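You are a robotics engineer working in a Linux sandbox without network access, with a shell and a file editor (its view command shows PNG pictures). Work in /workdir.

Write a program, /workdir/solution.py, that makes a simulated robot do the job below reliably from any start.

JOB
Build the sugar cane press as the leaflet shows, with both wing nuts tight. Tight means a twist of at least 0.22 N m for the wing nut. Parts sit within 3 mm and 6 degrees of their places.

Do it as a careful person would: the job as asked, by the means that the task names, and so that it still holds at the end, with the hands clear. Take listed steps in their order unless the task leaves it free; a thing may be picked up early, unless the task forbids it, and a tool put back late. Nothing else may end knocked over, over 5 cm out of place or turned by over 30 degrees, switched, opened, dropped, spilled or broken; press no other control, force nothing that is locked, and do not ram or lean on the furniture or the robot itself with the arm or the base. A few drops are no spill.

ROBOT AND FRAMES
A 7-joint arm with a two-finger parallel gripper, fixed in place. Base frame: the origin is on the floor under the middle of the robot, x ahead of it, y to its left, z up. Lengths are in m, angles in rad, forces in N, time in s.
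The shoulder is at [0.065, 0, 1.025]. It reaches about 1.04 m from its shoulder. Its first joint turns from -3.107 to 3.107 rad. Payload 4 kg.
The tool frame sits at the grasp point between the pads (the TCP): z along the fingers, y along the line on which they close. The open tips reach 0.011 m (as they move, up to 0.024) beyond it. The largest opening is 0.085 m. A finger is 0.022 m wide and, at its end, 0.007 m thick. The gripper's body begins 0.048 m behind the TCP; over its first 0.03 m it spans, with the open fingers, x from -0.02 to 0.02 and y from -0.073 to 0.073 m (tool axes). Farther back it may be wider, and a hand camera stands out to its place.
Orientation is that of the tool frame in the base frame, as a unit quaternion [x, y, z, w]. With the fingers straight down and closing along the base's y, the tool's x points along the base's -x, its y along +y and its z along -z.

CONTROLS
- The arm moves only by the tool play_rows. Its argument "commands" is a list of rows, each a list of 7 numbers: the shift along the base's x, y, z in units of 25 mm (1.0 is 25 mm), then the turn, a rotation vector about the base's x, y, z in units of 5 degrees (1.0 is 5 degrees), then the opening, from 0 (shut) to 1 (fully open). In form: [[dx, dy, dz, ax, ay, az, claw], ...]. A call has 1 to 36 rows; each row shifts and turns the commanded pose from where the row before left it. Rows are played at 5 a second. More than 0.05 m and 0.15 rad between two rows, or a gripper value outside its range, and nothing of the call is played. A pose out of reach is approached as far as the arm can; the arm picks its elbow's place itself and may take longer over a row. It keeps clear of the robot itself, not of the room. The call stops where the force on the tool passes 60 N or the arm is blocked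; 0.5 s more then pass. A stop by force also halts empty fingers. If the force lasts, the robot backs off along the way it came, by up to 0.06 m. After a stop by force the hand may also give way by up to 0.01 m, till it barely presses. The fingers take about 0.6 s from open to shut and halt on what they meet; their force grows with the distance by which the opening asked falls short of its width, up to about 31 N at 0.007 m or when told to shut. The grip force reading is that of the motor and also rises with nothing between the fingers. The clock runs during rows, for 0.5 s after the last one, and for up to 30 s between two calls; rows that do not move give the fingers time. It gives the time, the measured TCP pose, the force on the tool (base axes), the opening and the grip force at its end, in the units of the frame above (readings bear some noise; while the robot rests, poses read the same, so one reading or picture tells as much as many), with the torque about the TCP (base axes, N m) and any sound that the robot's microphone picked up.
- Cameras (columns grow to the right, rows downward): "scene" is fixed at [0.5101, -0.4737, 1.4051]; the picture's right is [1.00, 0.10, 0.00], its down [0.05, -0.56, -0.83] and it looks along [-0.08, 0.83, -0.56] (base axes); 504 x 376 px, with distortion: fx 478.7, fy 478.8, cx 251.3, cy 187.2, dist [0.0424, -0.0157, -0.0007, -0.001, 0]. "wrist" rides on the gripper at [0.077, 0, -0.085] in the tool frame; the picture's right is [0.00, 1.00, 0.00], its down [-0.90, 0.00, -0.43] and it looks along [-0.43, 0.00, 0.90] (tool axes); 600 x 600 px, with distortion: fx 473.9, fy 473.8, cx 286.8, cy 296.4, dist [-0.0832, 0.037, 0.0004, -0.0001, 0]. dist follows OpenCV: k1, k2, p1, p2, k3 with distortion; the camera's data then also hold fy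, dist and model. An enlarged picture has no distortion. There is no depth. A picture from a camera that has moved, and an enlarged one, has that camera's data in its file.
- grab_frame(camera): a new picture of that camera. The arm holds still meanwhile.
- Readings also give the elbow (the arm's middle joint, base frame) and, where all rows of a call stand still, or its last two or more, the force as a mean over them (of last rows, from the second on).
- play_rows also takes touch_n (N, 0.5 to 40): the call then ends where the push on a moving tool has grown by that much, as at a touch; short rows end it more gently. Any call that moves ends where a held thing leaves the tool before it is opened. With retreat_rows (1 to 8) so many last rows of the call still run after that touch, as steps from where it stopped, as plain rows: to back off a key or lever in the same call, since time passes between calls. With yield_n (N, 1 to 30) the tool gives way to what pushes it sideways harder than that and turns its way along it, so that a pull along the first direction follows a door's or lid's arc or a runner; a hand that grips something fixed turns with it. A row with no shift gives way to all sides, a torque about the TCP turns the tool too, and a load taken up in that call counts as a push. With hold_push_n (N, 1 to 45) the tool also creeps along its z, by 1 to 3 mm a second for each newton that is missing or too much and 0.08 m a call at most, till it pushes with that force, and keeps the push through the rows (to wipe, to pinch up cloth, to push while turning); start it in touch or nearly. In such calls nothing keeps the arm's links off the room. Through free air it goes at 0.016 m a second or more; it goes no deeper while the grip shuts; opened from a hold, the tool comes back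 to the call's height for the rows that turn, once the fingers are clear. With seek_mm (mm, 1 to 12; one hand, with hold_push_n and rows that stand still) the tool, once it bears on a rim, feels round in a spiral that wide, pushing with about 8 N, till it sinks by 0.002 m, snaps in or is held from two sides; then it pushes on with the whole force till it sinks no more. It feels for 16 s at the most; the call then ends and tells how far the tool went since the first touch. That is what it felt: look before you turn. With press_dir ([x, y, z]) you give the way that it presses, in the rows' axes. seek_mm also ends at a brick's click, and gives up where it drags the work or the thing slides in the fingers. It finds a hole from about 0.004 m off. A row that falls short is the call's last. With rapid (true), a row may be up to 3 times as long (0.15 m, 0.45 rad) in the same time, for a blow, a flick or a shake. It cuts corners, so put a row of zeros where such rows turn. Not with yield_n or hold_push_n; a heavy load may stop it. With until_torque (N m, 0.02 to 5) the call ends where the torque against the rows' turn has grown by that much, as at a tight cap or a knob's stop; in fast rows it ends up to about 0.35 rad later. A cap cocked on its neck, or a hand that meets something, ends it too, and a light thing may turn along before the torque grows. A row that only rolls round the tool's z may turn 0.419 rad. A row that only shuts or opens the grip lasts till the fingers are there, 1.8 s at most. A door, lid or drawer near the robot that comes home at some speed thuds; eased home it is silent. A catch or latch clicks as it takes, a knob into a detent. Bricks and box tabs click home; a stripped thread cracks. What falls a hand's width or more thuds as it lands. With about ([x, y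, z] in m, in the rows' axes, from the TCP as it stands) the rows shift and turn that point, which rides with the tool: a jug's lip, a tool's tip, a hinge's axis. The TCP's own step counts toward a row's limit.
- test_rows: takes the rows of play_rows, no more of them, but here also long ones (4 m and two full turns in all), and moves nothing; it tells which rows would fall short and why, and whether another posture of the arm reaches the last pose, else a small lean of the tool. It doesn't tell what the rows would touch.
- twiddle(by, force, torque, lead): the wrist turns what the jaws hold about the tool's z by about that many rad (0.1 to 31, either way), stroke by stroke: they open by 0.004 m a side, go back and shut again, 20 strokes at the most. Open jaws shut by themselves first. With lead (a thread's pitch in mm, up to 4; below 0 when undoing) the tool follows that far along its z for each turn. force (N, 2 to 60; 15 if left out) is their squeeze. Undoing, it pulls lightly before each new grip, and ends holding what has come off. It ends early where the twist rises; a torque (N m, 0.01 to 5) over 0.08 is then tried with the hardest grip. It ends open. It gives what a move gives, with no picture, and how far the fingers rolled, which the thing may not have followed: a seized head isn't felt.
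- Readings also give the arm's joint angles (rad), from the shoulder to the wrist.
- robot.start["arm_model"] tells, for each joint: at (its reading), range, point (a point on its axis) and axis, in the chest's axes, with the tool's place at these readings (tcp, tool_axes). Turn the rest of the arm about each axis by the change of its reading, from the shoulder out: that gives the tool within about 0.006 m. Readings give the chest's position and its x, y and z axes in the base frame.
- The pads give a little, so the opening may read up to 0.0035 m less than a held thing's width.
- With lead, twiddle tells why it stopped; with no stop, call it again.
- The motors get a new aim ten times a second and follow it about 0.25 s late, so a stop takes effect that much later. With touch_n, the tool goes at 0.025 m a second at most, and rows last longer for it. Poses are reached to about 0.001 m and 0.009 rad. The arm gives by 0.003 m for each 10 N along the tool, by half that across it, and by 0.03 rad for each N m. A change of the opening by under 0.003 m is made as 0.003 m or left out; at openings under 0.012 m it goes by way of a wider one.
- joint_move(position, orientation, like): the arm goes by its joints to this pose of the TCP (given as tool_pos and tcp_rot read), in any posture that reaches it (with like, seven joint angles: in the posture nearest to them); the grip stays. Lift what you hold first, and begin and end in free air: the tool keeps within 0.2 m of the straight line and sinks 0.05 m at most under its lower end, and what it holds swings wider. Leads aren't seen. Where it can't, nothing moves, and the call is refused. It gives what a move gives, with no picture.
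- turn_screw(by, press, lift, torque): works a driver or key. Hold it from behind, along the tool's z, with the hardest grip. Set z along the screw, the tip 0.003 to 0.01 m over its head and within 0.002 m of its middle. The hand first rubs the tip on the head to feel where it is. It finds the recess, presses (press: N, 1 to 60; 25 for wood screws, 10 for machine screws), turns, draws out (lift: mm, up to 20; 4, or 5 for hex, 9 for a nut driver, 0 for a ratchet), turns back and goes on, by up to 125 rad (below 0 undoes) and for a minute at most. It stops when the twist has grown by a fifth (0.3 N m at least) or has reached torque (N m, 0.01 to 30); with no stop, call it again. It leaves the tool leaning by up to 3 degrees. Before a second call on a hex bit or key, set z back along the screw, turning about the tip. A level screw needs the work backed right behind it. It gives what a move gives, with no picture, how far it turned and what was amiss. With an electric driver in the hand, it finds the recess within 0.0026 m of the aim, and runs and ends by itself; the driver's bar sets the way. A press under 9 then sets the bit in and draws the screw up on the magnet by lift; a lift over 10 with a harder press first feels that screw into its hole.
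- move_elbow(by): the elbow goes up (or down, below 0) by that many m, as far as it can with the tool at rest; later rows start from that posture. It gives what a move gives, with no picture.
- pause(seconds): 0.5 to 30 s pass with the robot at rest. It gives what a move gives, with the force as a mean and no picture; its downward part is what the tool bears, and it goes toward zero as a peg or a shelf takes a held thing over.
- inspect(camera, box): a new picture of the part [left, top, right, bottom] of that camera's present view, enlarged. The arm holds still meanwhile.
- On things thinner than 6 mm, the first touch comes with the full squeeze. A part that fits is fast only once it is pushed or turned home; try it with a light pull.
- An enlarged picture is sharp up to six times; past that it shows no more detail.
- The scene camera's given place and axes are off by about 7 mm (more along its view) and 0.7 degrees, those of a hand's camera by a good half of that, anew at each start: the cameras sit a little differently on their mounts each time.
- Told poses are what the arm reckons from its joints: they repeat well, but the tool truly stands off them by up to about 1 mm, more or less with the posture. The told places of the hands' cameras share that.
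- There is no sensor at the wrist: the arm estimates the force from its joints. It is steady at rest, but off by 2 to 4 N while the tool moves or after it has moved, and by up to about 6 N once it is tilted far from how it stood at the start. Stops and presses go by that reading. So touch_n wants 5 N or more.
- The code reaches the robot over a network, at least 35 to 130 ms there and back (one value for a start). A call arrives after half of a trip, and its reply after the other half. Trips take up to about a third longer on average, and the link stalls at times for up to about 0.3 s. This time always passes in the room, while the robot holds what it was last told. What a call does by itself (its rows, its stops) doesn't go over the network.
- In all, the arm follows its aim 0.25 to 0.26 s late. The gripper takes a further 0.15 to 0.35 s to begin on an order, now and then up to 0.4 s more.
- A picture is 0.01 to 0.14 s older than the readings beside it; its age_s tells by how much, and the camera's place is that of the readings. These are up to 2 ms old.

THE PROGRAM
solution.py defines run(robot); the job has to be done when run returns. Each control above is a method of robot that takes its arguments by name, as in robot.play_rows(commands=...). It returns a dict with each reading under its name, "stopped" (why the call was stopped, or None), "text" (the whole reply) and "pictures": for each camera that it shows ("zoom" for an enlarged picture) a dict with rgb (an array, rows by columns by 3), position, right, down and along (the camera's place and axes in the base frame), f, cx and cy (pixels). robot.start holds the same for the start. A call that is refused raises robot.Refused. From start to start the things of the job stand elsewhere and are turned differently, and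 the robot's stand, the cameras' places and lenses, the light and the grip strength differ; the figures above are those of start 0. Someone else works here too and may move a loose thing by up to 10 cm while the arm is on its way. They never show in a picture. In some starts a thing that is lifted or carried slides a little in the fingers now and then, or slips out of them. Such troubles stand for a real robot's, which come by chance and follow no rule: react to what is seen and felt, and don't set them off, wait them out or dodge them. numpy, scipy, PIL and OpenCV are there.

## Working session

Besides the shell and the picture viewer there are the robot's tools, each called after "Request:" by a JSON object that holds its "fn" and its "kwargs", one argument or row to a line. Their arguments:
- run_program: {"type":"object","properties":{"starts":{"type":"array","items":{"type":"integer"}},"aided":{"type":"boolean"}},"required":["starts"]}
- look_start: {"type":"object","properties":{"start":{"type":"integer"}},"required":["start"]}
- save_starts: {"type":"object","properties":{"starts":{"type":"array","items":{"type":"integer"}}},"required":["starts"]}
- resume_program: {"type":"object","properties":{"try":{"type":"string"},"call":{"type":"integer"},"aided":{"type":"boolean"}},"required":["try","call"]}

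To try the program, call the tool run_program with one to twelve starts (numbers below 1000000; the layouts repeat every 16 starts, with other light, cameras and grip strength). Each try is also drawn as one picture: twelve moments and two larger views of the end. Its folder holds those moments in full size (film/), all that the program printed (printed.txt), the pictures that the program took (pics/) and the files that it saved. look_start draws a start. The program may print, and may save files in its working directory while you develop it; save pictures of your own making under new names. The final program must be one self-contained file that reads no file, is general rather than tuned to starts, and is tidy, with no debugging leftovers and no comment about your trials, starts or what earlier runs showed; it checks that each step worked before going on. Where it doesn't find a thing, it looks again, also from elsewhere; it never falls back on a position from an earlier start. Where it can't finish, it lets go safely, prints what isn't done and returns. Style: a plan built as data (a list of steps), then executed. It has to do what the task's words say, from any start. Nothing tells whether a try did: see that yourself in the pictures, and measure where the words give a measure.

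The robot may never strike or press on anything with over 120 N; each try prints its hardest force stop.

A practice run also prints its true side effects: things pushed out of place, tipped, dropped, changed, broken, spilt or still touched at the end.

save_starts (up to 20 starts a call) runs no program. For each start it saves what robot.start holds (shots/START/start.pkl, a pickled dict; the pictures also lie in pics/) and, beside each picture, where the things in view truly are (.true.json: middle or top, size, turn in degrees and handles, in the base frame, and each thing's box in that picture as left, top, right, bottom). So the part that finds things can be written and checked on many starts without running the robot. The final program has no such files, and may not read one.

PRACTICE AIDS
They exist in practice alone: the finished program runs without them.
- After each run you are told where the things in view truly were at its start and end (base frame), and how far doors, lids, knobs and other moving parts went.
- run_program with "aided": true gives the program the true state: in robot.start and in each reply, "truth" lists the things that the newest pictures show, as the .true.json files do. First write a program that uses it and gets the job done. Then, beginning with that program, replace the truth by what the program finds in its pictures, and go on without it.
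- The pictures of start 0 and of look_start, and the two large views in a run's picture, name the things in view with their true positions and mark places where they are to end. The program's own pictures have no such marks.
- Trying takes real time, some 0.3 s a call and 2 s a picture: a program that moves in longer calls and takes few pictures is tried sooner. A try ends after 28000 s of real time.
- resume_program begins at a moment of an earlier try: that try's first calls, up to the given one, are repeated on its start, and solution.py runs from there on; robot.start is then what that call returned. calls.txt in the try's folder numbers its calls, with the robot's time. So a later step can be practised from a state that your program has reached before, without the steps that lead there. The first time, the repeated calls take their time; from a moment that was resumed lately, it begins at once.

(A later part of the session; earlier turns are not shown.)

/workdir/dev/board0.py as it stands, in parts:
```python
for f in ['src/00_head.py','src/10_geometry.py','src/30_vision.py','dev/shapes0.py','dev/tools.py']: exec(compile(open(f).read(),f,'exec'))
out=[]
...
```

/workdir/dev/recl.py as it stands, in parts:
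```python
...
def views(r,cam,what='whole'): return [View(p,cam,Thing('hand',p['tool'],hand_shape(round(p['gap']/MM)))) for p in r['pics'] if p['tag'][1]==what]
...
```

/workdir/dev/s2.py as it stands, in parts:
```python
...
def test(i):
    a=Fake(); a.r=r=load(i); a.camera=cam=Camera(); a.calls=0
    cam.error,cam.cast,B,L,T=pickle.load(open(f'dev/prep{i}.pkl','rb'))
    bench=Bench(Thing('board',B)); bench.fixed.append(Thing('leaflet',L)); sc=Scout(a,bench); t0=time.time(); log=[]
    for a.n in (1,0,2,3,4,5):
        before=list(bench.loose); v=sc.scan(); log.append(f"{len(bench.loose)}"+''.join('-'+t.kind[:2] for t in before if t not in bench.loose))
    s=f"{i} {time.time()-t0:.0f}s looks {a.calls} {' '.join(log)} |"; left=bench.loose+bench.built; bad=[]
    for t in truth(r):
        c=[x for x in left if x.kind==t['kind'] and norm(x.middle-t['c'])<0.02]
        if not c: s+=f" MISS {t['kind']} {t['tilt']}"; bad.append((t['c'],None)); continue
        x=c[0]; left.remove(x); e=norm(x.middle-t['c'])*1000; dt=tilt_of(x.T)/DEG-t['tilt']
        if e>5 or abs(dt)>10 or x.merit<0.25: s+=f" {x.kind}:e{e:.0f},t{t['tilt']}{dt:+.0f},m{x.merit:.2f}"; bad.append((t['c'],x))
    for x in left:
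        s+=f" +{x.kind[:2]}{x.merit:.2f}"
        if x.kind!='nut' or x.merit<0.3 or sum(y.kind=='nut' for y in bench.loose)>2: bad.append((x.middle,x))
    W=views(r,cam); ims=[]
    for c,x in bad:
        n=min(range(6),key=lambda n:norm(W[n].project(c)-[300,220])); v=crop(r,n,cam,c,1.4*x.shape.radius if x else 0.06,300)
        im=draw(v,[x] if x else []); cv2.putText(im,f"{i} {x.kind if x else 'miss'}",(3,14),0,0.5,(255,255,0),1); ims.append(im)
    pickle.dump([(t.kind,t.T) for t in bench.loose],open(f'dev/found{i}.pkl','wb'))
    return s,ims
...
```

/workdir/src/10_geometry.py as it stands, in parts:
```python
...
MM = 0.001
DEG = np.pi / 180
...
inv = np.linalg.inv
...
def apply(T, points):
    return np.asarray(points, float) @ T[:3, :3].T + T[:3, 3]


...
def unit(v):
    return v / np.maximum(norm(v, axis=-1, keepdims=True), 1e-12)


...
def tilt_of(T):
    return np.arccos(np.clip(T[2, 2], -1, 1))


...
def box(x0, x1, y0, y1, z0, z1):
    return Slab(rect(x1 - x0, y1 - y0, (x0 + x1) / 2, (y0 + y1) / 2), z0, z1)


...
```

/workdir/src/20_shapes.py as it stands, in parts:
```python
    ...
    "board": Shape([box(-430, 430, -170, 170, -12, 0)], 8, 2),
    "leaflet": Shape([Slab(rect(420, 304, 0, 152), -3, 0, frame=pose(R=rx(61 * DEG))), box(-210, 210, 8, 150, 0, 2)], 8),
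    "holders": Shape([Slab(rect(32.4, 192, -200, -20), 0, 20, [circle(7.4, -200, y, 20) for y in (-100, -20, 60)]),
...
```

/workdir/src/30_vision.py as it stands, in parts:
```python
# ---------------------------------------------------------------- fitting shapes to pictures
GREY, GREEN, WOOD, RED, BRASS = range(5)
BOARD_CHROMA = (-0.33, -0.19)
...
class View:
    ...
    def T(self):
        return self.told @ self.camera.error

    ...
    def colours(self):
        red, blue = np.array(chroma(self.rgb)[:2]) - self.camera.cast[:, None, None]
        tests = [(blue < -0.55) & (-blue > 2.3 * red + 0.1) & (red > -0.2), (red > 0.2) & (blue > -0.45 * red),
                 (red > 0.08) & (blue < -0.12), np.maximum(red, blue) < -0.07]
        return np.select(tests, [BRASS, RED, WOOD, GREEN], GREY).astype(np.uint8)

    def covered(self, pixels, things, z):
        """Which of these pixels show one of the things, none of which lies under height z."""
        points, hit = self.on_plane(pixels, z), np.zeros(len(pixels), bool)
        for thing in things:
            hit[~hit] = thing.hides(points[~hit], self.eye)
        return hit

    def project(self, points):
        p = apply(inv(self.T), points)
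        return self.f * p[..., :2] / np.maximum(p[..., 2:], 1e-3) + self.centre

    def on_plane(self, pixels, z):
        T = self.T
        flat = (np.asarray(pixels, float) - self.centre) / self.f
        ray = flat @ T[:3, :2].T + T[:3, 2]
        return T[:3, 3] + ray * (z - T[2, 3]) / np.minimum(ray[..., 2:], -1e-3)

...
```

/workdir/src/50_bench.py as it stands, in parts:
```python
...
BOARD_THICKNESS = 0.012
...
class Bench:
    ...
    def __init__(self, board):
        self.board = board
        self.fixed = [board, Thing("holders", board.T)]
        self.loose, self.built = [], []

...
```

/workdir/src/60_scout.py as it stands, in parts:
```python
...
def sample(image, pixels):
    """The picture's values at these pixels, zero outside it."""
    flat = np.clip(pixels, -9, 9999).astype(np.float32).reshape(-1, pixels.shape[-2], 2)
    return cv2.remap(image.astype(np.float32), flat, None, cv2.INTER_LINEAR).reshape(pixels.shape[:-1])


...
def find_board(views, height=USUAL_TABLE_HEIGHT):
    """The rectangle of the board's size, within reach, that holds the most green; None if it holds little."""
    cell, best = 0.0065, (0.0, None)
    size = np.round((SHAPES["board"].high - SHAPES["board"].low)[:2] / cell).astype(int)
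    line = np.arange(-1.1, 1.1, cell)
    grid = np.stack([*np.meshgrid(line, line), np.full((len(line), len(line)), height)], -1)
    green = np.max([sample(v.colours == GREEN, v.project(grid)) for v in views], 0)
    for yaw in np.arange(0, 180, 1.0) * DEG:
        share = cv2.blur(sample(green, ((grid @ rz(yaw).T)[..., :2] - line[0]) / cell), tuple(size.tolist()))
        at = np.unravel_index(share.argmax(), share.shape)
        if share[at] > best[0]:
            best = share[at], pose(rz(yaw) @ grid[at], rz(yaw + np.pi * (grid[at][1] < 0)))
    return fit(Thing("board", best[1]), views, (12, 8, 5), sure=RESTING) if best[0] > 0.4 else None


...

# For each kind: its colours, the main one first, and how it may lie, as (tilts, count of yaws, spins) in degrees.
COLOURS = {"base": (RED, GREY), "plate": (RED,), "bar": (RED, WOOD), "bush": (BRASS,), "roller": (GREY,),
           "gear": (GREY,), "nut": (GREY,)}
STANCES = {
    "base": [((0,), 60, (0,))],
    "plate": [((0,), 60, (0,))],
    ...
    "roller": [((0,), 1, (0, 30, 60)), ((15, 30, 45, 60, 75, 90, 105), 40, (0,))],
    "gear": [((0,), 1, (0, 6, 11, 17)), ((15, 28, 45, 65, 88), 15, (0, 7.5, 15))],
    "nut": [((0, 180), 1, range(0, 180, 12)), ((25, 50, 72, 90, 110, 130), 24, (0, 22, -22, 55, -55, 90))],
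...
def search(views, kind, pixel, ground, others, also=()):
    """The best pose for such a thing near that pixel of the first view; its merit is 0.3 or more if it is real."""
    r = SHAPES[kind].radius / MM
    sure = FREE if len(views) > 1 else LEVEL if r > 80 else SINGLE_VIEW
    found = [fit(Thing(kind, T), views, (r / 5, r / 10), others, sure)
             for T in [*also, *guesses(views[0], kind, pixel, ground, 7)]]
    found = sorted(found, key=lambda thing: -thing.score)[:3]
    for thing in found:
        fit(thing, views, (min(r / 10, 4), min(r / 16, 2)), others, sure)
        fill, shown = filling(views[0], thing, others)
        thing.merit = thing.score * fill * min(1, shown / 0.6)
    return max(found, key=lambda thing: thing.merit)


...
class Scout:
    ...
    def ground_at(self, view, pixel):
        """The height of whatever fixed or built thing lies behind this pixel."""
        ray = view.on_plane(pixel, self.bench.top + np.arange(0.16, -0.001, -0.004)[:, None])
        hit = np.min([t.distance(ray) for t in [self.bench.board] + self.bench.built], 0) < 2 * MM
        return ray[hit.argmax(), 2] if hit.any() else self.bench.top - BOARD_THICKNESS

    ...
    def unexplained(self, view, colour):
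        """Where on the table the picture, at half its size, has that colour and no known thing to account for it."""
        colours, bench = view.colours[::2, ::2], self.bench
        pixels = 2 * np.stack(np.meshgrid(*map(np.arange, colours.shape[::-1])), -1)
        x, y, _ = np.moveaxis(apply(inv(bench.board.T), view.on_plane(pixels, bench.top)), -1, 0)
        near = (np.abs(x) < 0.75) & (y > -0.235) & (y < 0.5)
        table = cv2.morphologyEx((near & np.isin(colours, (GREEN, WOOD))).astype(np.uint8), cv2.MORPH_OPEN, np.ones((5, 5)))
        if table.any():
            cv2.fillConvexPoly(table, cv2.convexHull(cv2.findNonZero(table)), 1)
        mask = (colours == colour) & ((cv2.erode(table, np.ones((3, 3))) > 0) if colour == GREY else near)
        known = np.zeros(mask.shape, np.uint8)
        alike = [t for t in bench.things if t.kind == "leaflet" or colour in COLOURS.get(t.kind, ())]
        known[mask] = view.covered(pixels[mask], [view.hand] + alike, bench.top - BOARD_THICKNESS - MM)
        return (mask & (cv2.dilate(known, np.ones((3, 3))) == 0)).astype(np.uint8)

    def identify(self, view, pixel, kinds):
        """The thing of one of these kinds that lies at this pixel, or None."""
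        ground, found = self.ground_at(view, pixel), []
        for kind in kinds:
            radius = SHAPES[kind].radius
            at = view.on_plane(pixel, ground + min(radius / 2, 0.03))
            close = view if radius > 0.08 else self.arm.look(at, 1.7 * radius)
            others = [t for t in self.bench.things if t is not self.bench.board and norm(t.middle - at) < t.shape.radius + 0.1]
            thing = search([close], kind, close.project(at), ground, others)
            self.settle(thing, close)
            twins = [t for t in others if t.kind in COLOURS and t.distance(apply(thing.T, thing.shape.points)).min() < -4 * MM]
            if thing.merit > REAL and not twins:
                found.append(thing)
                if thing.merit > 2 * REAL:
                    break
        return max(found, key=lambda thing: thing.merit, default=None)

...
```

View /workdir/pics/m.png

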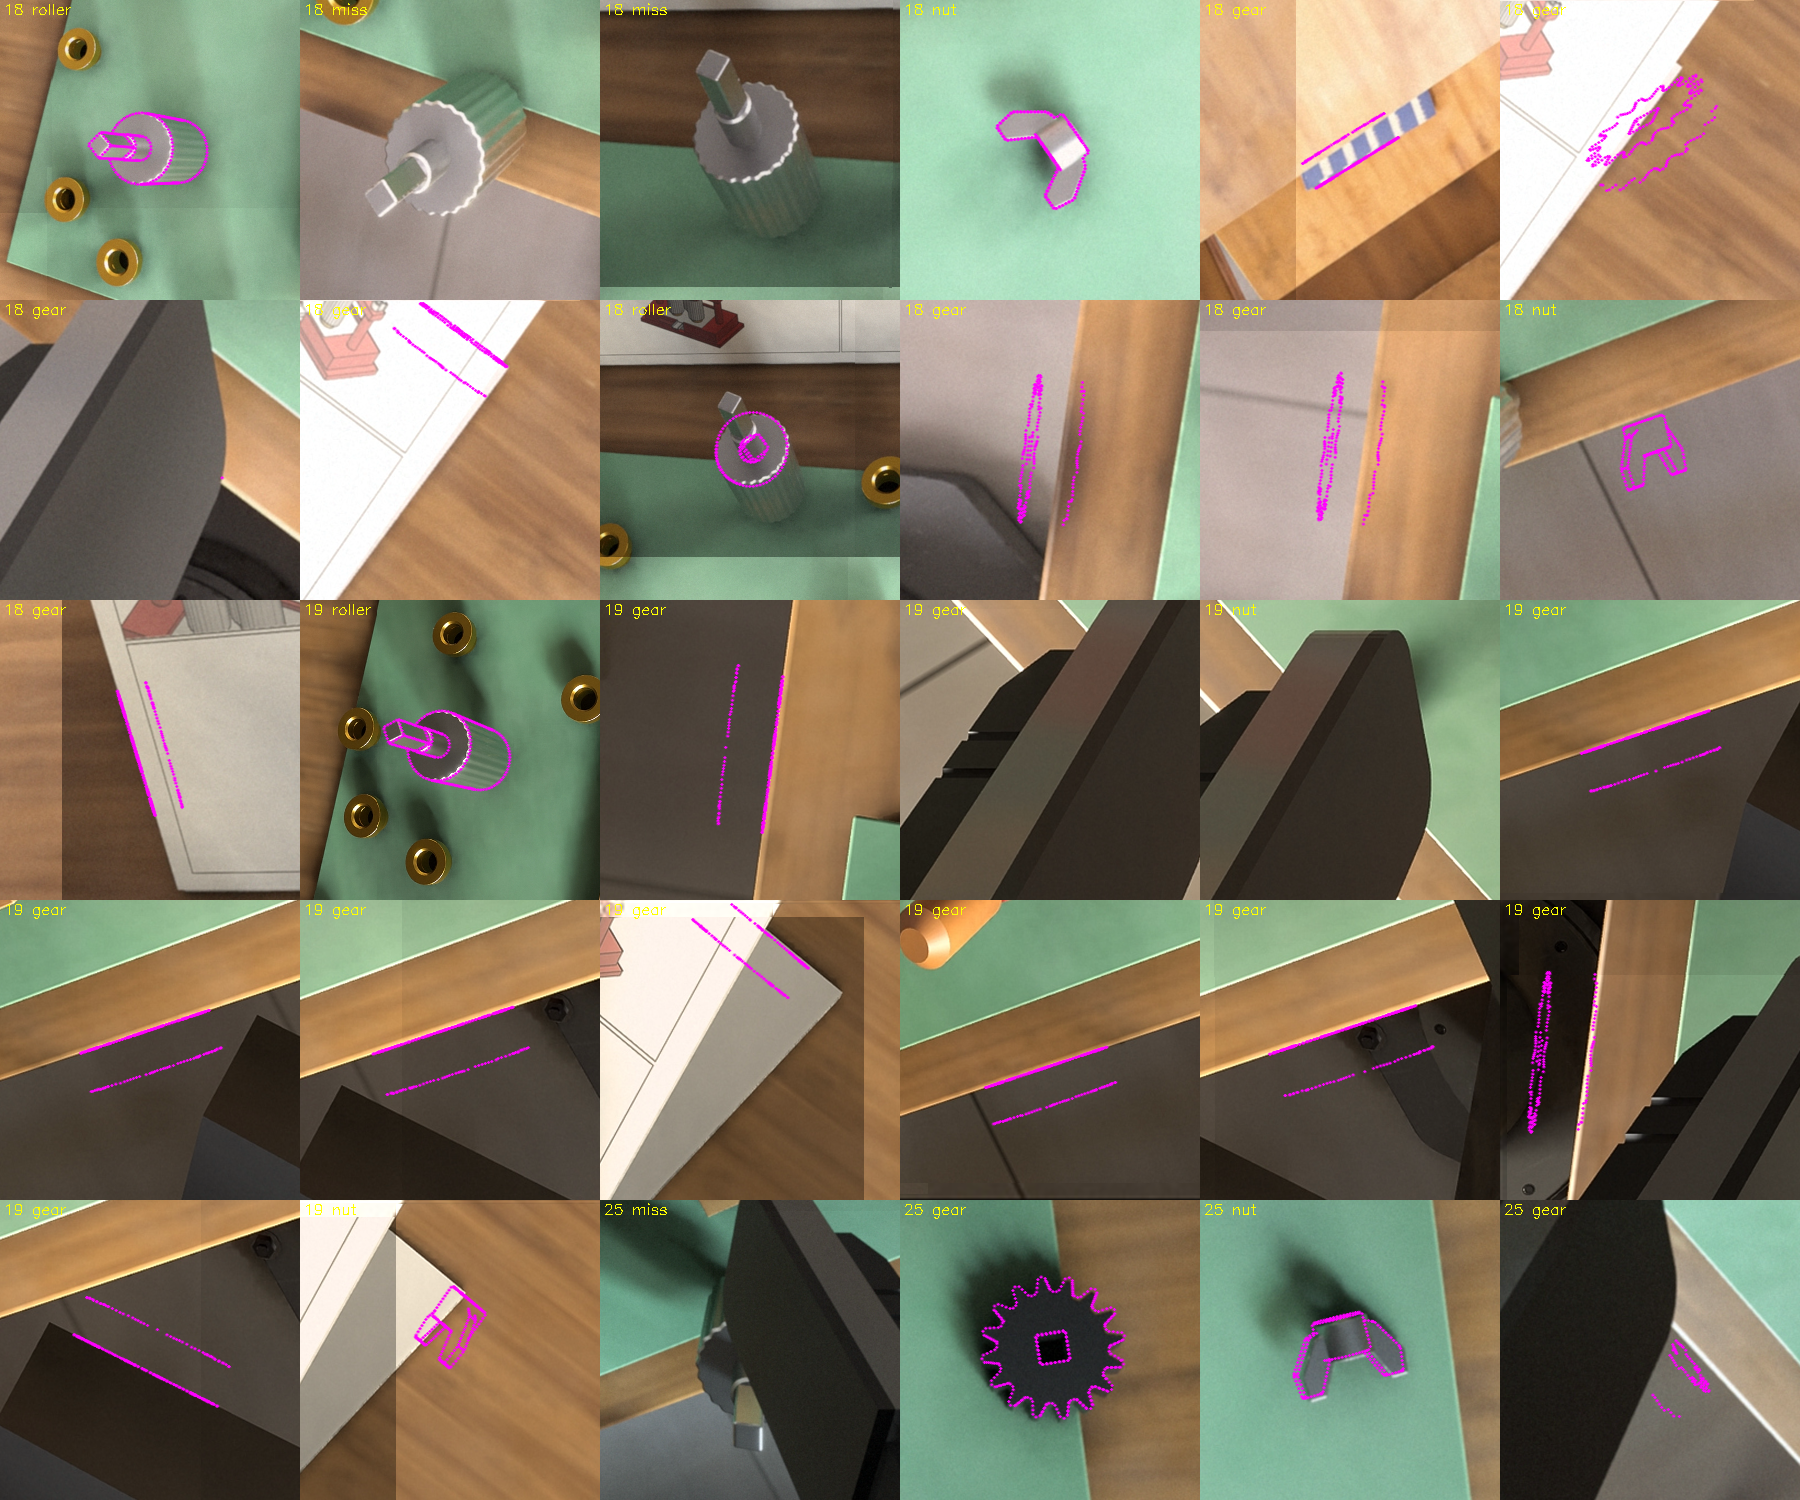

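```bash
cd /workdir && python3 - <<'E'
s=open('src/30_vision.py').read()
s=s.replace("GREY, GREEN, WOOD, RED, BRASS = range(5)","GREY, GREENISH, GREEN, WOOD, RED, BRASS = range(6)")
s=s.replace('''(red > 0.08) & (blue < -0.12), np.maximum(red, blue) < -0.07]
        return np.select(tests, [BRASS, RED, WOOD, GREEN], GREY)''','''(red > 0.08) & (blue < -0.12), (red < -0.25) & (blue < -0.07), np.maximum(red, blue) < -0.07]
        return np.select(tests, [BRASS, RED, WOOD, GREEN, GREENISH], GREY)''')
open('src/30_vision.py','w').write(s)
s=open('src/60_scout.py').read()
s=s.replace("v.colours == GREEN, v.project","np.isin(v.colours, (GREEN, GREENISH)), v.project")
s=s.replace('''"roller": (GREY,),
           "gear": (GREY,), "nut": (GREY,)}''','''"gear": (GREY,),
           "roller": (GREY, GREENISH), "nut": (GREY, GREENISH)}
STEADY_TILTS = {"bush": (0, 68, 90, 180), "roller": (0, 90), "gear": (0, 180), "nut": (0, 90, 125), "bar": (0, 90)}''')
s=s.replace("(15, 28, 45, 65, 88)","(15, 28, 45, 65)")
s=s.replace('''        thing.merit = thing.score * fill * min(1, shown / 0.6)
''','''        steady = min(abs(tilt_of(thing.T) / DEG - tilt) for tilt in STEADY_TILTS.get(kind, (0,))) < 7
        edge_on = kind == "gear" and abs(unit(views[0].eye - thing.middle) @ thing.T[:3, 2]) < 0.4
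        thing.merit = thing.score * fill * min(1, shown / 0.6) * (0 if edge_on else 1 if steady else 0.8)
''')
s=s.replace('''# For each kind: its colours''','''def find_table_edge(board, views):
    """How far in front of the board's middle the table ends."""
    reach = np.arange(0.185, 0.45, 0.002)
    grid = apply(board.T, np.stack(np.meshgrid(np.linspace(-0.4, 0.4, 40), -reach, -BOARD_THICKNESS), -1)[:, :, 0])
    wood = np.sum([sample(v.colours == WOOD, v.project(grid)).sum(1) for v in views], 0)
    return reach[np.argmax(np.r_[wood[:-1] < 0.5 * wood[:5].max(), True])]


# For each kind: its colours''')
a=s.index("        x, y, _ = np.moveaxis"); b=s.index("    def identify")
s=s[:a]+'''        table = bench.top - BOARD_THICKNESS
        x, y, _ = np.moveaxis(apply(inv(bench.board.T), view.on_plane(pixels, table)), -1, 0)
        mask = (colours == colour) & (np.abs(x) < 0.75) & (y < 0.5) & (y > (4 if colour == GREY else -40) * MM - bench.front)
        if colour == GREY:
            top = cv2.morphologyEx(np.isin(colours, (GREEN, WOOD)).astype(np.uint8), cv2.MORPH_OPEN, np.ones((5, 5)))
            if top.any():
                cv2.fillConvexPoly(top, cv2.convexHull(cv2.findNonZero(top)), 1)
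            mask &= cv2.erode(top, np.ones((3, 3))) > 0
        left = mask.astype(np.uint8)
        for things, margin in (([t for t in bench.things if colour in COLOURS.get(t.kind, ())], 3),
                               ([view.hand] + [t for t in bench.fixed if t.kind == "leaflet"], 11)):
            known = np.zeros(mask.shape, np.uint8)
            known[mask] = view.covered(pixels[mask], things, table - MM)
            left[cv2.dilate(known, np.ones((margin, margin))) > 0] = 0
        return left

'''+s[b:]
s=s.replace('''ray = view.on_plane(pixel, self.bench.top + np.arange(0.16, -0.001, -0.004)[:, None])''','''ray = view.on_plane(pixel, self.bench.top + np.arange(40, -1, -1)[:, None] * 0.004)''')
open('src/60_scout.py','w').write(s)
s=open('src/50_bench.py').read()
s=s.replace("        self.loose, self.built = [], []","        self.loose, self.built, self.front = [], [], 0.25")
open('src/50_bench.py','w').write(s)
s=open('src/20_shapes.py').read()
s=s.replace("box(-210, 210, 8, 150, 0, 2)","box(-210, 210, 8, 175, 0, 2)")
open('src/20_shapes.py','w').write(s)
s=open('dev/s2.py').read()
s=s.replace("t0=time.time(); log=[]","t0=time.time(); bench.front=find_table_edge(bench.board,views(r,cam)); log=[f'{bench.front:.3f}']")
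s=s.replace("if x.kind!='nut' or x.merit<0.3 or sum(y.kind=='nut' for y in bench.loose)>2:","if x.kind!='nut' or x.merit<0.25 or sum(y.kind=='nut' for y in bench.loose)>2:")
open('dev/s2.py','w').write(s)
E
export OMP_NUM_THREADS=1 OPENBLAS_NUM_THREADS=1; time python3 dev/s2.py
```

```text
16 12s looks 40 0.199 8 11 15 16 17 17 | +nu0.40 +nu0.31
17 10s looks 33 0.201 8 12 15 15-nu 15-bu 16 | +nu0.25
18 17s looks 60 0.201 8 13-bu 15 15 15 15-bu | MISS roller 0 +nu0.42
19 12s looks 42 0.201 10 15-bu 17 17 17 17 | +nu0.23 +nu0.50
20 11s looks 44 0.201 10 13 16 16 16-bu 16 | +nu0.27
21 11s looks 42 0.201 8 15 16 16 16 16-ro | bush:e3,t0+12,m0.36 +nu0.41
22 11s looks 41 0.203 10 13-bu-bu 15 15 16-bu 16-bu-bu | bush:e4,t0+12,m0.43 +nu0.57
23 10s looks 36 0.201 9 13 17 17 16-nu 16 | +nu0.59
24 11s looks 37 0.201 6 13 15-nu 15 15 15 | bush:e3,t0+11,m0.40 MISS roller 0 +nu0.36
25 17s looks 57 0.201 6 11 15 15 16 16-bu | +nu0.37
26 11s looks 38 0.201 8 13 14 14 16 16 | bush:e4,t0+14,m0.41 +nu0.41
27 33s looks 119 0.203 11 12-bu-bu-bu-bu 12 15 16 15-ro | MISS roller 0 nut:e2,t90-2,m0.22 +nu0.36
28 13s looks 46 0.201 10 14 16 16 15-ro 15-bu-bu-bu | base:e6,t0+0,m0.66 bush:e2,t0+11,m0.42 MISS roller 0 +nu0.39
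29 13s looks 43 0.201 11 14 16 16 16 16 | +nu0.36
30 10s looks 36 0.201 6 11-ro 15 15 15-bu 16-bu-ro | bush:e1,t180-1,m0.24 roller:e0,t0+0,m0.22 gear:e4,t0+10,m0.38 +nu0.40
31 14s looks 48 0.201 11 12-bu-bu-bu-ro-nu 14 14 16 16-bu | bush:e4,t0+11,m0.38 +nu0.37
real	1m53.378s
user	3m35.165s
sys	0m2.282s
```

View /workdir/pics/m.png

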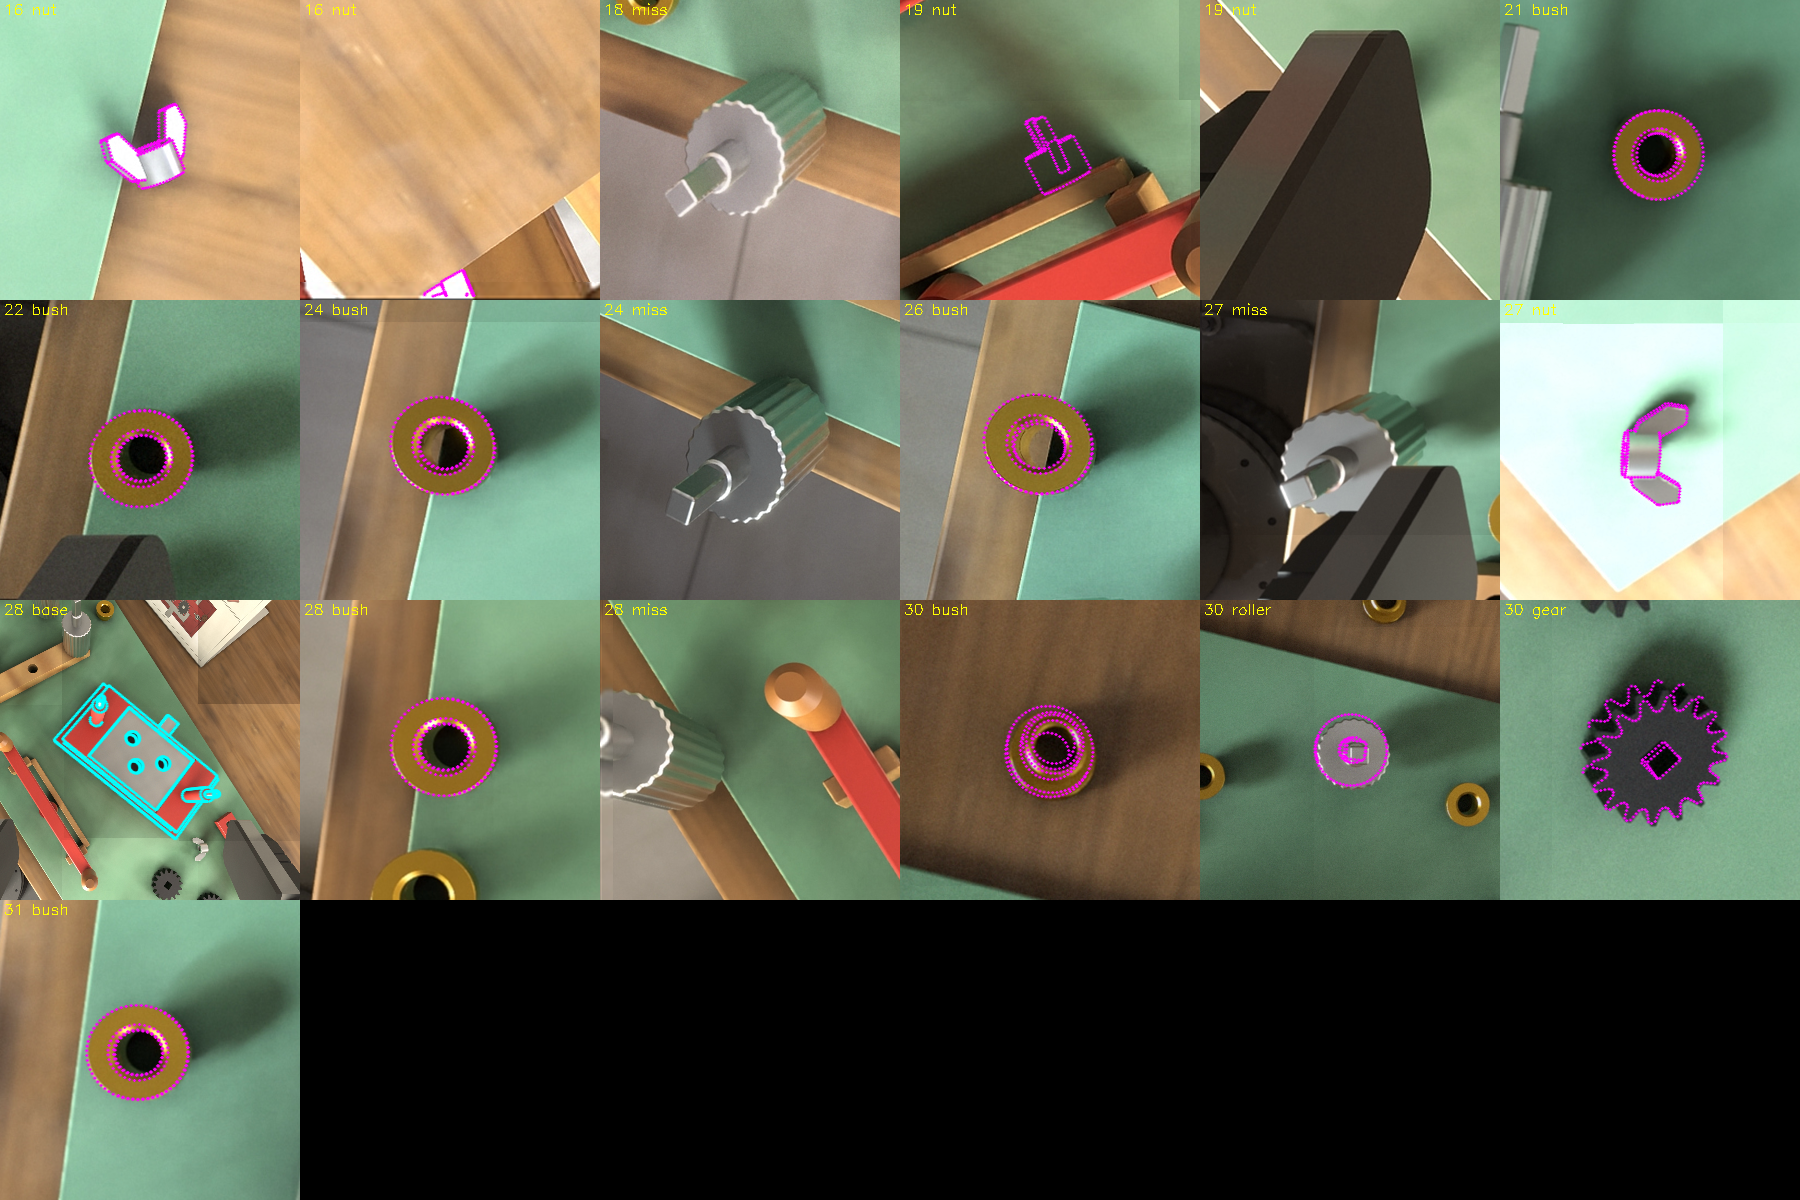

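```bash
cd /workdir && wc -l src/* dev/*.py && cat src/00_head.py src/10_geometry.py src/20_shapes.py
```

```text
    8 src/00_head.py
  235 src/10_geometry.py
   79 src/20_shapes.py
  184 src/30_vision.py
  104 src/40_arm.py
  129 src/50_bench.py
  282 src/60_scout.py
   19 dev/b1.py
   10 dev/b2.py
   17 dev/board0.py
    8 dev/build.py
   21 dev/c1.py
   49 dev/dims.py
   13 dev/dims2.py
    2 dev/env.py
   17 dev/hand.py
   24 dev/leaf0.py
   45 dev/lib0.py
   73 dev/lib1.py
   14 dev/mont.py
   16 dev/rec.py
   26 dev/recl.py
   21 dev/s1.py
   31 dev/s2.py
   33 dev/shapes0.py
   36 dev/tools.py
   14 dev/x1.py
   24 dev/x2.py
   25 dev/x3.py
   11 dev/x4.py
  112 dev/xlib.py
 1682 total
"""Builds the sugar cane press as its leaflet shows."""
from functools import cached_property, lru_cache

import cv2
import numpy as np
from scipy.optimize import least_squares
from scipy.spatial.transform import Rotation

# ---------------------------------------------------------------- geometry
MM = 0.001
DEG = np.pi / 180
EYE = np.eye(3)
UP = EYE[2]
DOWN = np.diag([-1.0, 1.0, -1.0])
inv = np.linalg.inv
norm = np.linalg.norm


def rot(vector):
    return cv2.Rodrigues(np.array(vector, float))[0]


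def rx(angle):
    return rot([angle, 0, 0])


def ry(angle):
    return rot([0, angle, 0])


def rz(angle):
    return rot([0, 0, angle])


def rotvec(R):
    return Rotation.from_matrix(R[:3, :3]).as_rotvec()


def pose(t=(0, 0, 0), R=EYE):
    T = np.eye(4)
    T[:3, :3], T[:3, 3] = R, t
    return T


def apply(T, points):
    return np.asarray(points, float) @ T[:3, :3].T + T[:3, 3]


def shifted(T, by):
    return pose(T[:3, 3] + by, T[:3, :3])


def turned(T, R, about):
    return pose(R @ (T[:3, 3] - about) + about, R @ T[:3, :3])


def unit(v):
    return v / np.maximum(norm(v, axis=-1, keepdims=True), 1e-12)


def wrap(angle, period=2 * np.pi):
    return (angle + period / 2) % period - period / 2


def yaw_of(T):
    return np.arctan2(T[1, 0] - T[0, 1], T[0, 0] + T[1, 1])


def tilt_of(T):
    return np.arccos(np.clip(T[2, 2], -1, 1))


def swing(a, b):
    """The shortest rotation that takes direction a to direction b."""
    axis = np.cross(a, b)
    return rot(unit(axis) * np.arctan2(norm(axis), a @ b))


def circle(r, x=0.0, y=0.0, n=40):
    a = np.arange(n) * 2 * np.pi / n
    return np.c_[x + r * np.cos(a), y + r * np.sin(a)]


def rect(w, h, x=0.0, y=0.0):
    return np.array([[-w, -h], [w, -h], [w, h], [-w, h]]) / 2 + [x, y]


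def along_loop(loop, step):
    """Points about a step apart on a closed line, and the line's direction at each."""
    ends = np.roll(loop, -1, 0)
    counts = np.maximum(1, np.round(norm(ends - loop, axis=1) / step + 0.0137)).astype(int)
    side = np.repeat(np.arange(len(loop)), counts)
    share = np.concatenate([(np.arange(n) + 0.5) / n for n in counts])[:, None]
    return loop[side] + share * (ends - loop)[side], unit(ends - loop)[side]


class Solid:
    """A body made from a flat figure. Given in mm, kept in m."""

    def __init__(self, loops, low, high, frame):
        self.loops = [np.array(loop, float) * MM for loop in loops]
        self.low, self.high = np.array(low) * MM, np.array(high) * MM
        self.frame = pose(frame[:3, 3] * MM, frame[:3, :3])
        self.into = inv(self.frame)

    @cached_property
    def field(self):
        corner = self.loops[0].min(0)
        cell = max(np.ptp(self.loops[0], axis=0).max() / 400, 0.08 * MM)
        corner = corner - 30 * cell
        size = ((self.loops[0].max(0) - corner) / cell).astype(int) + 30
        mask = np.zeros(size[::-1], np.uint8)
        cv2.fillPoly(mask, [np.round((p - corner) / cell * 16).astype(np.int32) for p in self.loops], 1, shift=4)
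        signed = cv2.distanceTransform(1 - mask, cv2.DIST_L2, 5) - cv2.distanceTransform(mask, cv2.DIST_L2, 5)
        return corner, cell, size, (signed + mask * 1.5) * cell

    def flat_distance(self, u, v):
        corner, cell, size, signed = self.field
        u, v = (u - corner[0]) / cell + 0.5, (v - corner[1]) / cell + 0.5
        i, j = np.clip(u, 0, size[0] - 1), np.clip(v, 0, size[1] - 1)
        inner = signed[j.astype(int), i.astype(int)]
        return np.maximum(inner, 0.7 * inner) + cell * np.hypot(u - i, v - j)

    def hides(self, points, eye):
        """Which of the points are out of sight of the eye because of this body."""
        p = apply(self.into, points)
        ray = unit(apply(self.into, eye) - p)
        ray[np.abs(ray) < 1e-9] = 1e-9
        a, b = (self.low - p) / ray, (self.high - p) / ray
        enter, leave = np.maximum(np.minimum(a, b).max(1), 0.4 * MM), np.maximum(a, b).min(1)
        hidden = leave > enter
        if hidden.any():
            t = enter[hidden, None] + (leave - enter)[hidden, None] * np.linspace(0.1, 0.99, 14) ** 1.7
            hidden[hidden] = self.distance(p[hidden, None] + t[..., None] * ray[hidden, None]).min(1) < -0.1 * MM
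        return hidden


class Slab(Solid):
    """An outline with holes, drawn out along z."""

    def __init__(self, outline, z0, z1, holes=(), frame=pose()):
        outline = np.array(outline, float)
        super().__init__([outline, *holes], [*outline.min(0), z0], [*outline.max(0), z1], frame)

    def distance(self, p):
        side = self.flat_distance(p[..., 0], p[..., 1])
        end = np.maximum(self.low[2] - p[..., 2], p[..., 2] - self.high[2])
        return np.where((side > 0) & (end > 0), np.hypot(side, end), np.maximum(side, end))

    def edges(self, step):
        z0, z1 = self.low[2], self.high[2]
        n = max(1, round((z1 - z0) / step + 0.0137))
        for loop in self.loops:
            p, t = along_loop(loop, step)
            for z in (z0, z1):
                yield np.c_[p, np.full(len(p), z)], np.c_[t, np.zeros(len(p))]
            if len(loop) < 16:
                z = z0 + (np.arange(n) + 0.5) / n * (z1 - z0)
                yield np.c_[np.repeat(loop, n, 0), np.tile(z, len(loop))], np.tile(UP, (n * len(loop), 1))

    def limbs(self, eye, step):
        return []


class Lathe(Solid):
    """A profile of (radius, z) points, spun about z."""

    def __init__(self, profile, frame=pose()):
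        self.profile = np.array(profile, float)
        r, z = self.profile.T
        figure = np.c_[np.where(r == 0, -3, r), z]
        super().__init__([figure], [-r.max(), -r.max(), z.min()], [r.max(), r.max(), z.max()], frame)
        self.profile *= MM

    def distance(self, p):
        return self.flat_distance(np.hypot(p[..., 0], p[..., 1]), p[..., 2])

    def edges(self, step):
        for r, z in self.profile[self.profile[:, 0] > 0]:
            c = circle(1, n=max(16, round(2 * np.pi * r / step)))
            yield np.c_[c * r, np.full(len(c), z)], np.c_[-c[:, 1], c[:, 0], np.zeros(len(c))]

    def limbs(self, eye, step):
        """The outlines of the round sides, which shift with the eye."""
        for (r0, z0), (r1, z1) in zip(self.profile, self.profile[1:]):
            if r0 == r1 and z1 > z0 and norm(eye[:2]) > 1.5 * r0:
                n = max(2, round((z1 - z0) / step + 0.0137))
                z = z0 + (np.arange(n) + 0.5) / n * (z1 - z0)
                for side in (1, -1):
                    a = np.arctan2(eye[1], eye[0]) + side * np.arccos(r0 / norm(eye[:2]))
                    yield np.c_[np.full(n, r0 * np.cos(a)), np.full(n, r0 * np.sin(a)), z], np.tile(UP, (n, 1))


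def box(x0, x1, y0, y1, z0, z1):
    return Slab(rect(x1 - x0, y1 - y0, (x0 + x1) / 2, (y0 + y1) / 2), z0, z1)


class Shape:
    """Solids that make up one rigid part."""

    def __init__(self, solids, step, folds=1):
        self.solids, self.step, self.folds = solids, step * MM, folds
        self.points, self.tangents = self.gather(lambda s: s.edges(self.step))
        self.low, self.high = self.points.min(0), self.points.max(0)
        self.middle = (self.low + self.high) / 2
        self.radius = norm(self.points - self.middle, axis=1).max()

    def gather(self, lines_of):
        lines = [(apply(s.frame, p), t @ s.frame[:3, :3].T) for s in self.solids for p, t in lines_of(s)]
        return [np.concatenate([np.zeros((0, 3))] + [line[k] for line in lines]) for k in (0, 1)]

    def lines(self, eye):
        p, t = self.gather(lambda s: s.limbs(apply(s.into, eye), self.step))
        return np.r_[self.points, p], np.r_[self.tangents, t]

    def distance(self, points):
        return np.min([s.distance(apply(s.into, points)) for s in self.solids], 0)

    def hides(self, points, eye):
        hidden = np.zeros(len(points), bool)
        for s in self.solids:
            hidden[~hidden] = s.hides(points[~hidden], eye)
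        return hidden


class Thing:
    """A shape at a place."""

    def __init__(self, kind, T, shape=None):
        self.kind, self.T, self.shape, self.score = kind, T, shape or SHAPES[kind], 0.0

    @property
    def middle(self):
        return apply(self.T, self.shape.middle)

    def distance(self, points):
        return self.shape.distance(apply(inv(self.T), points))

    def hides(self, points, eye):
        into = inv(self.T)
        return self.shape.hides(apply(into, points), apply(into, eye))


# ---------------------------------------------------------------- the kit and the hand (mm)
KING, LEFT, RIGHT = (0, 15.55), (-31.11, -15.55), (31.11, -15.55)
AXLES, STUDS = (KING, LEFT, RIGHT), ((-92, 0), (92, 0))


def gear_outline():
    angles = (np.arange(16)[:, None] * 22.5 + [-7.7, -2.45, 2.45, 7.7]).ravel() * DEG
    return np.tile([19, 24.35, 24.35, 19], 16)[:, None] * np.c_[np.cos(angles), np.sin(angles)]


def plate_outline():
    half = [(106, 15), (52, 15), (52, 34), (-52, 34), (-52, 15), (-106, 15)]
    return half + [(-x, -y) for x, y in half]


def peg(x, y, *profile):
    return Lathe([(0, profile[0][1]), *profile, (0, profile[-1][1])], pose([x, y, 0]))


WING = [(7.1, 2.3), (12, 4), (19, 14), (17.9, 21.6), (12, 21.6), (6.6, 11.9)]
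BORES = [circle(10.8, *at) for at in AXLES]
SHAPES = {
    "base": Shape([box(-125, 125, -62, 62, 0, 7.9), Slab(rect(223.4, 111.8), 7.9, 32.4, [rect(131.8, 100)]),
                   Slab(rect(131.8, 100), 7.9, 28.6, BORES), box(-11, 11, -82, -56, 24, 31)]
                  + [peg(*at, (9.5, 32.4), (9.5, 99.2), (3.9, 99.5), (3.9, 124.5), (3, 125.7)) for at in STUDS], 3),
    "bush": Shape([Lathe([(7.3, 0), (9.2, 0), (10.4, 1.2), (10.4, 11.6), (15, 11.6), (15, 19.6), (8.85, 19.6),
                          (7.3, 18.1)])], 1.5, 0),
    "roller": Shape([peg(0, 0, (5.5, 0), (7, 1.5), (7, 18.2), (20.5, 18.2), (20.5, 77.9), (7, 77.9), (7, 98.8)),
                     Slab(rect(9.4, 9.4), 99.8, 127.7)], 2, 4),
    "plate": Shape([Slab(plate_outline(), 0, 12, BORES + [circle(4.63, *at, 20) for at in STUDS])], 3),
    "nut": Shape([Lathe([(4.3, 0), (8.45, 0), (8.45, 11.9), (4.3, 11.9)])]
                 + [Slab(WING, -1.65, 1.65, frame=pose(R=rz(a) @ rx(np.pi / 2))) for a in (0, np.pi)], 1.2, 2),
    "gear": Shape([Slab(gear_outline(), 0, 12, [rect(10.23, 10.23)])], 1.5, 4),
    "bar": Shape([box(-124, 124, -8.8, 8.8, 20, 30), peg(0, 0, (13, 0), (13, 20))]
                 + [peg(x, 0, (10.9, 30), (10.9, 65), (6, 70)) for x in (-113, 113)], 3, 2),
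    "board": Shape([box(-430, 430, -170, 170, -12, 0)], 8, 2),
    "leaflet": Shape([Slab(rect(420, 304, 0, 152), -3, 0, frame=pose(R=rx(61 * DEG))), box(-210, 210, 8, 175, 0, 2)], 8),
    "holders": Shape([Slab(rect(32.4, 192, -200, -20), 0, 20, [circle(7.4, -200, y, 20) for y in (-100, -20, 60)]),
                      box(-86, -74, -131, -99, 0, 20), box(74, 86, -131, -99, 0, 20), box(-74, 74, -99, -91, 0, 8),
                      box(190, 350, 101, 129, 0, 8)], 4),
}


def fingertip(gap):
    """How far the tips reach beyond the TCP at this opening."""
    return np.interp(gap, [0.013, 0.030, 0.047, 0.068, 0.085], [0.0243, 0.0237, 0.022, 0.0173, 0.011])


def hand_boxes(gap):
    """The hand in the tool frame, as boxes; the first four are the fingers."""
    g, tip = gap / 2 / MM, fingertip(gap) / MM
    right = [(-11, 11, g, g + 7.5, tip - 38, tip), (-8, 8, g + 7.5, g + 14, tip - 40, tip - 7),
             (-14, 14, g, g + 31, tip - 60, tip - 39)]
    pairs = [b for x0, x1, y0, y1, z0, z1 in right for b in ((x0, x1, y0, y1, z0, z1), (x0, x1, -y1, -y0, z0, z1))]
    return pairs + [(-20, 20, -73, 73, -106, -48), (-56, -32, -16, 16, -124, -87), (66, 100, -20, 20, -140, -87),
                    (30, 79, -45, 45, -172, -140), (-42, 42, -42, 42, -350, -106)]


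@lru_cache(None)
def hand_shape(gap_mm):
    """What the fingers hide from the hand camera."""
    return Shape([box(*(np.array(b) + [-1, 1, -0.3, 0.3, -1, 1])) for b in hand_boxes(gap_mm * MM)[:6]], 50)


@lru_cache(None)
def hand_points(gap_mm):
    """Points on the hand's skin, and the room that each one needs."""
    points, room = [], []
    for n, limits in enumerate(hand_boxes(gap_mm * MM)):
        step = 4.5 if n < 4 else 9 if n < 6 else 16
        axes = [np.linspace(a, b, int((b - a) / step) + 2) for a, b in np.reshape(limits, (3, 2))]
        grid = np.stack(np.meshgrid(*axes, indexing="ij"), -1)
        skin = np.ones(grid.shape[:3], bool)
        skin[1:-1, 1:-1, 1:-1] = False
        points.append(grid[skin] * MM)
        room.append(np.full(skin.sum(), 0 if n < 4 else 3 * MM if n < 6 else 7 * MM))
    return np.concatenate(points), np.concatenate(room)
```

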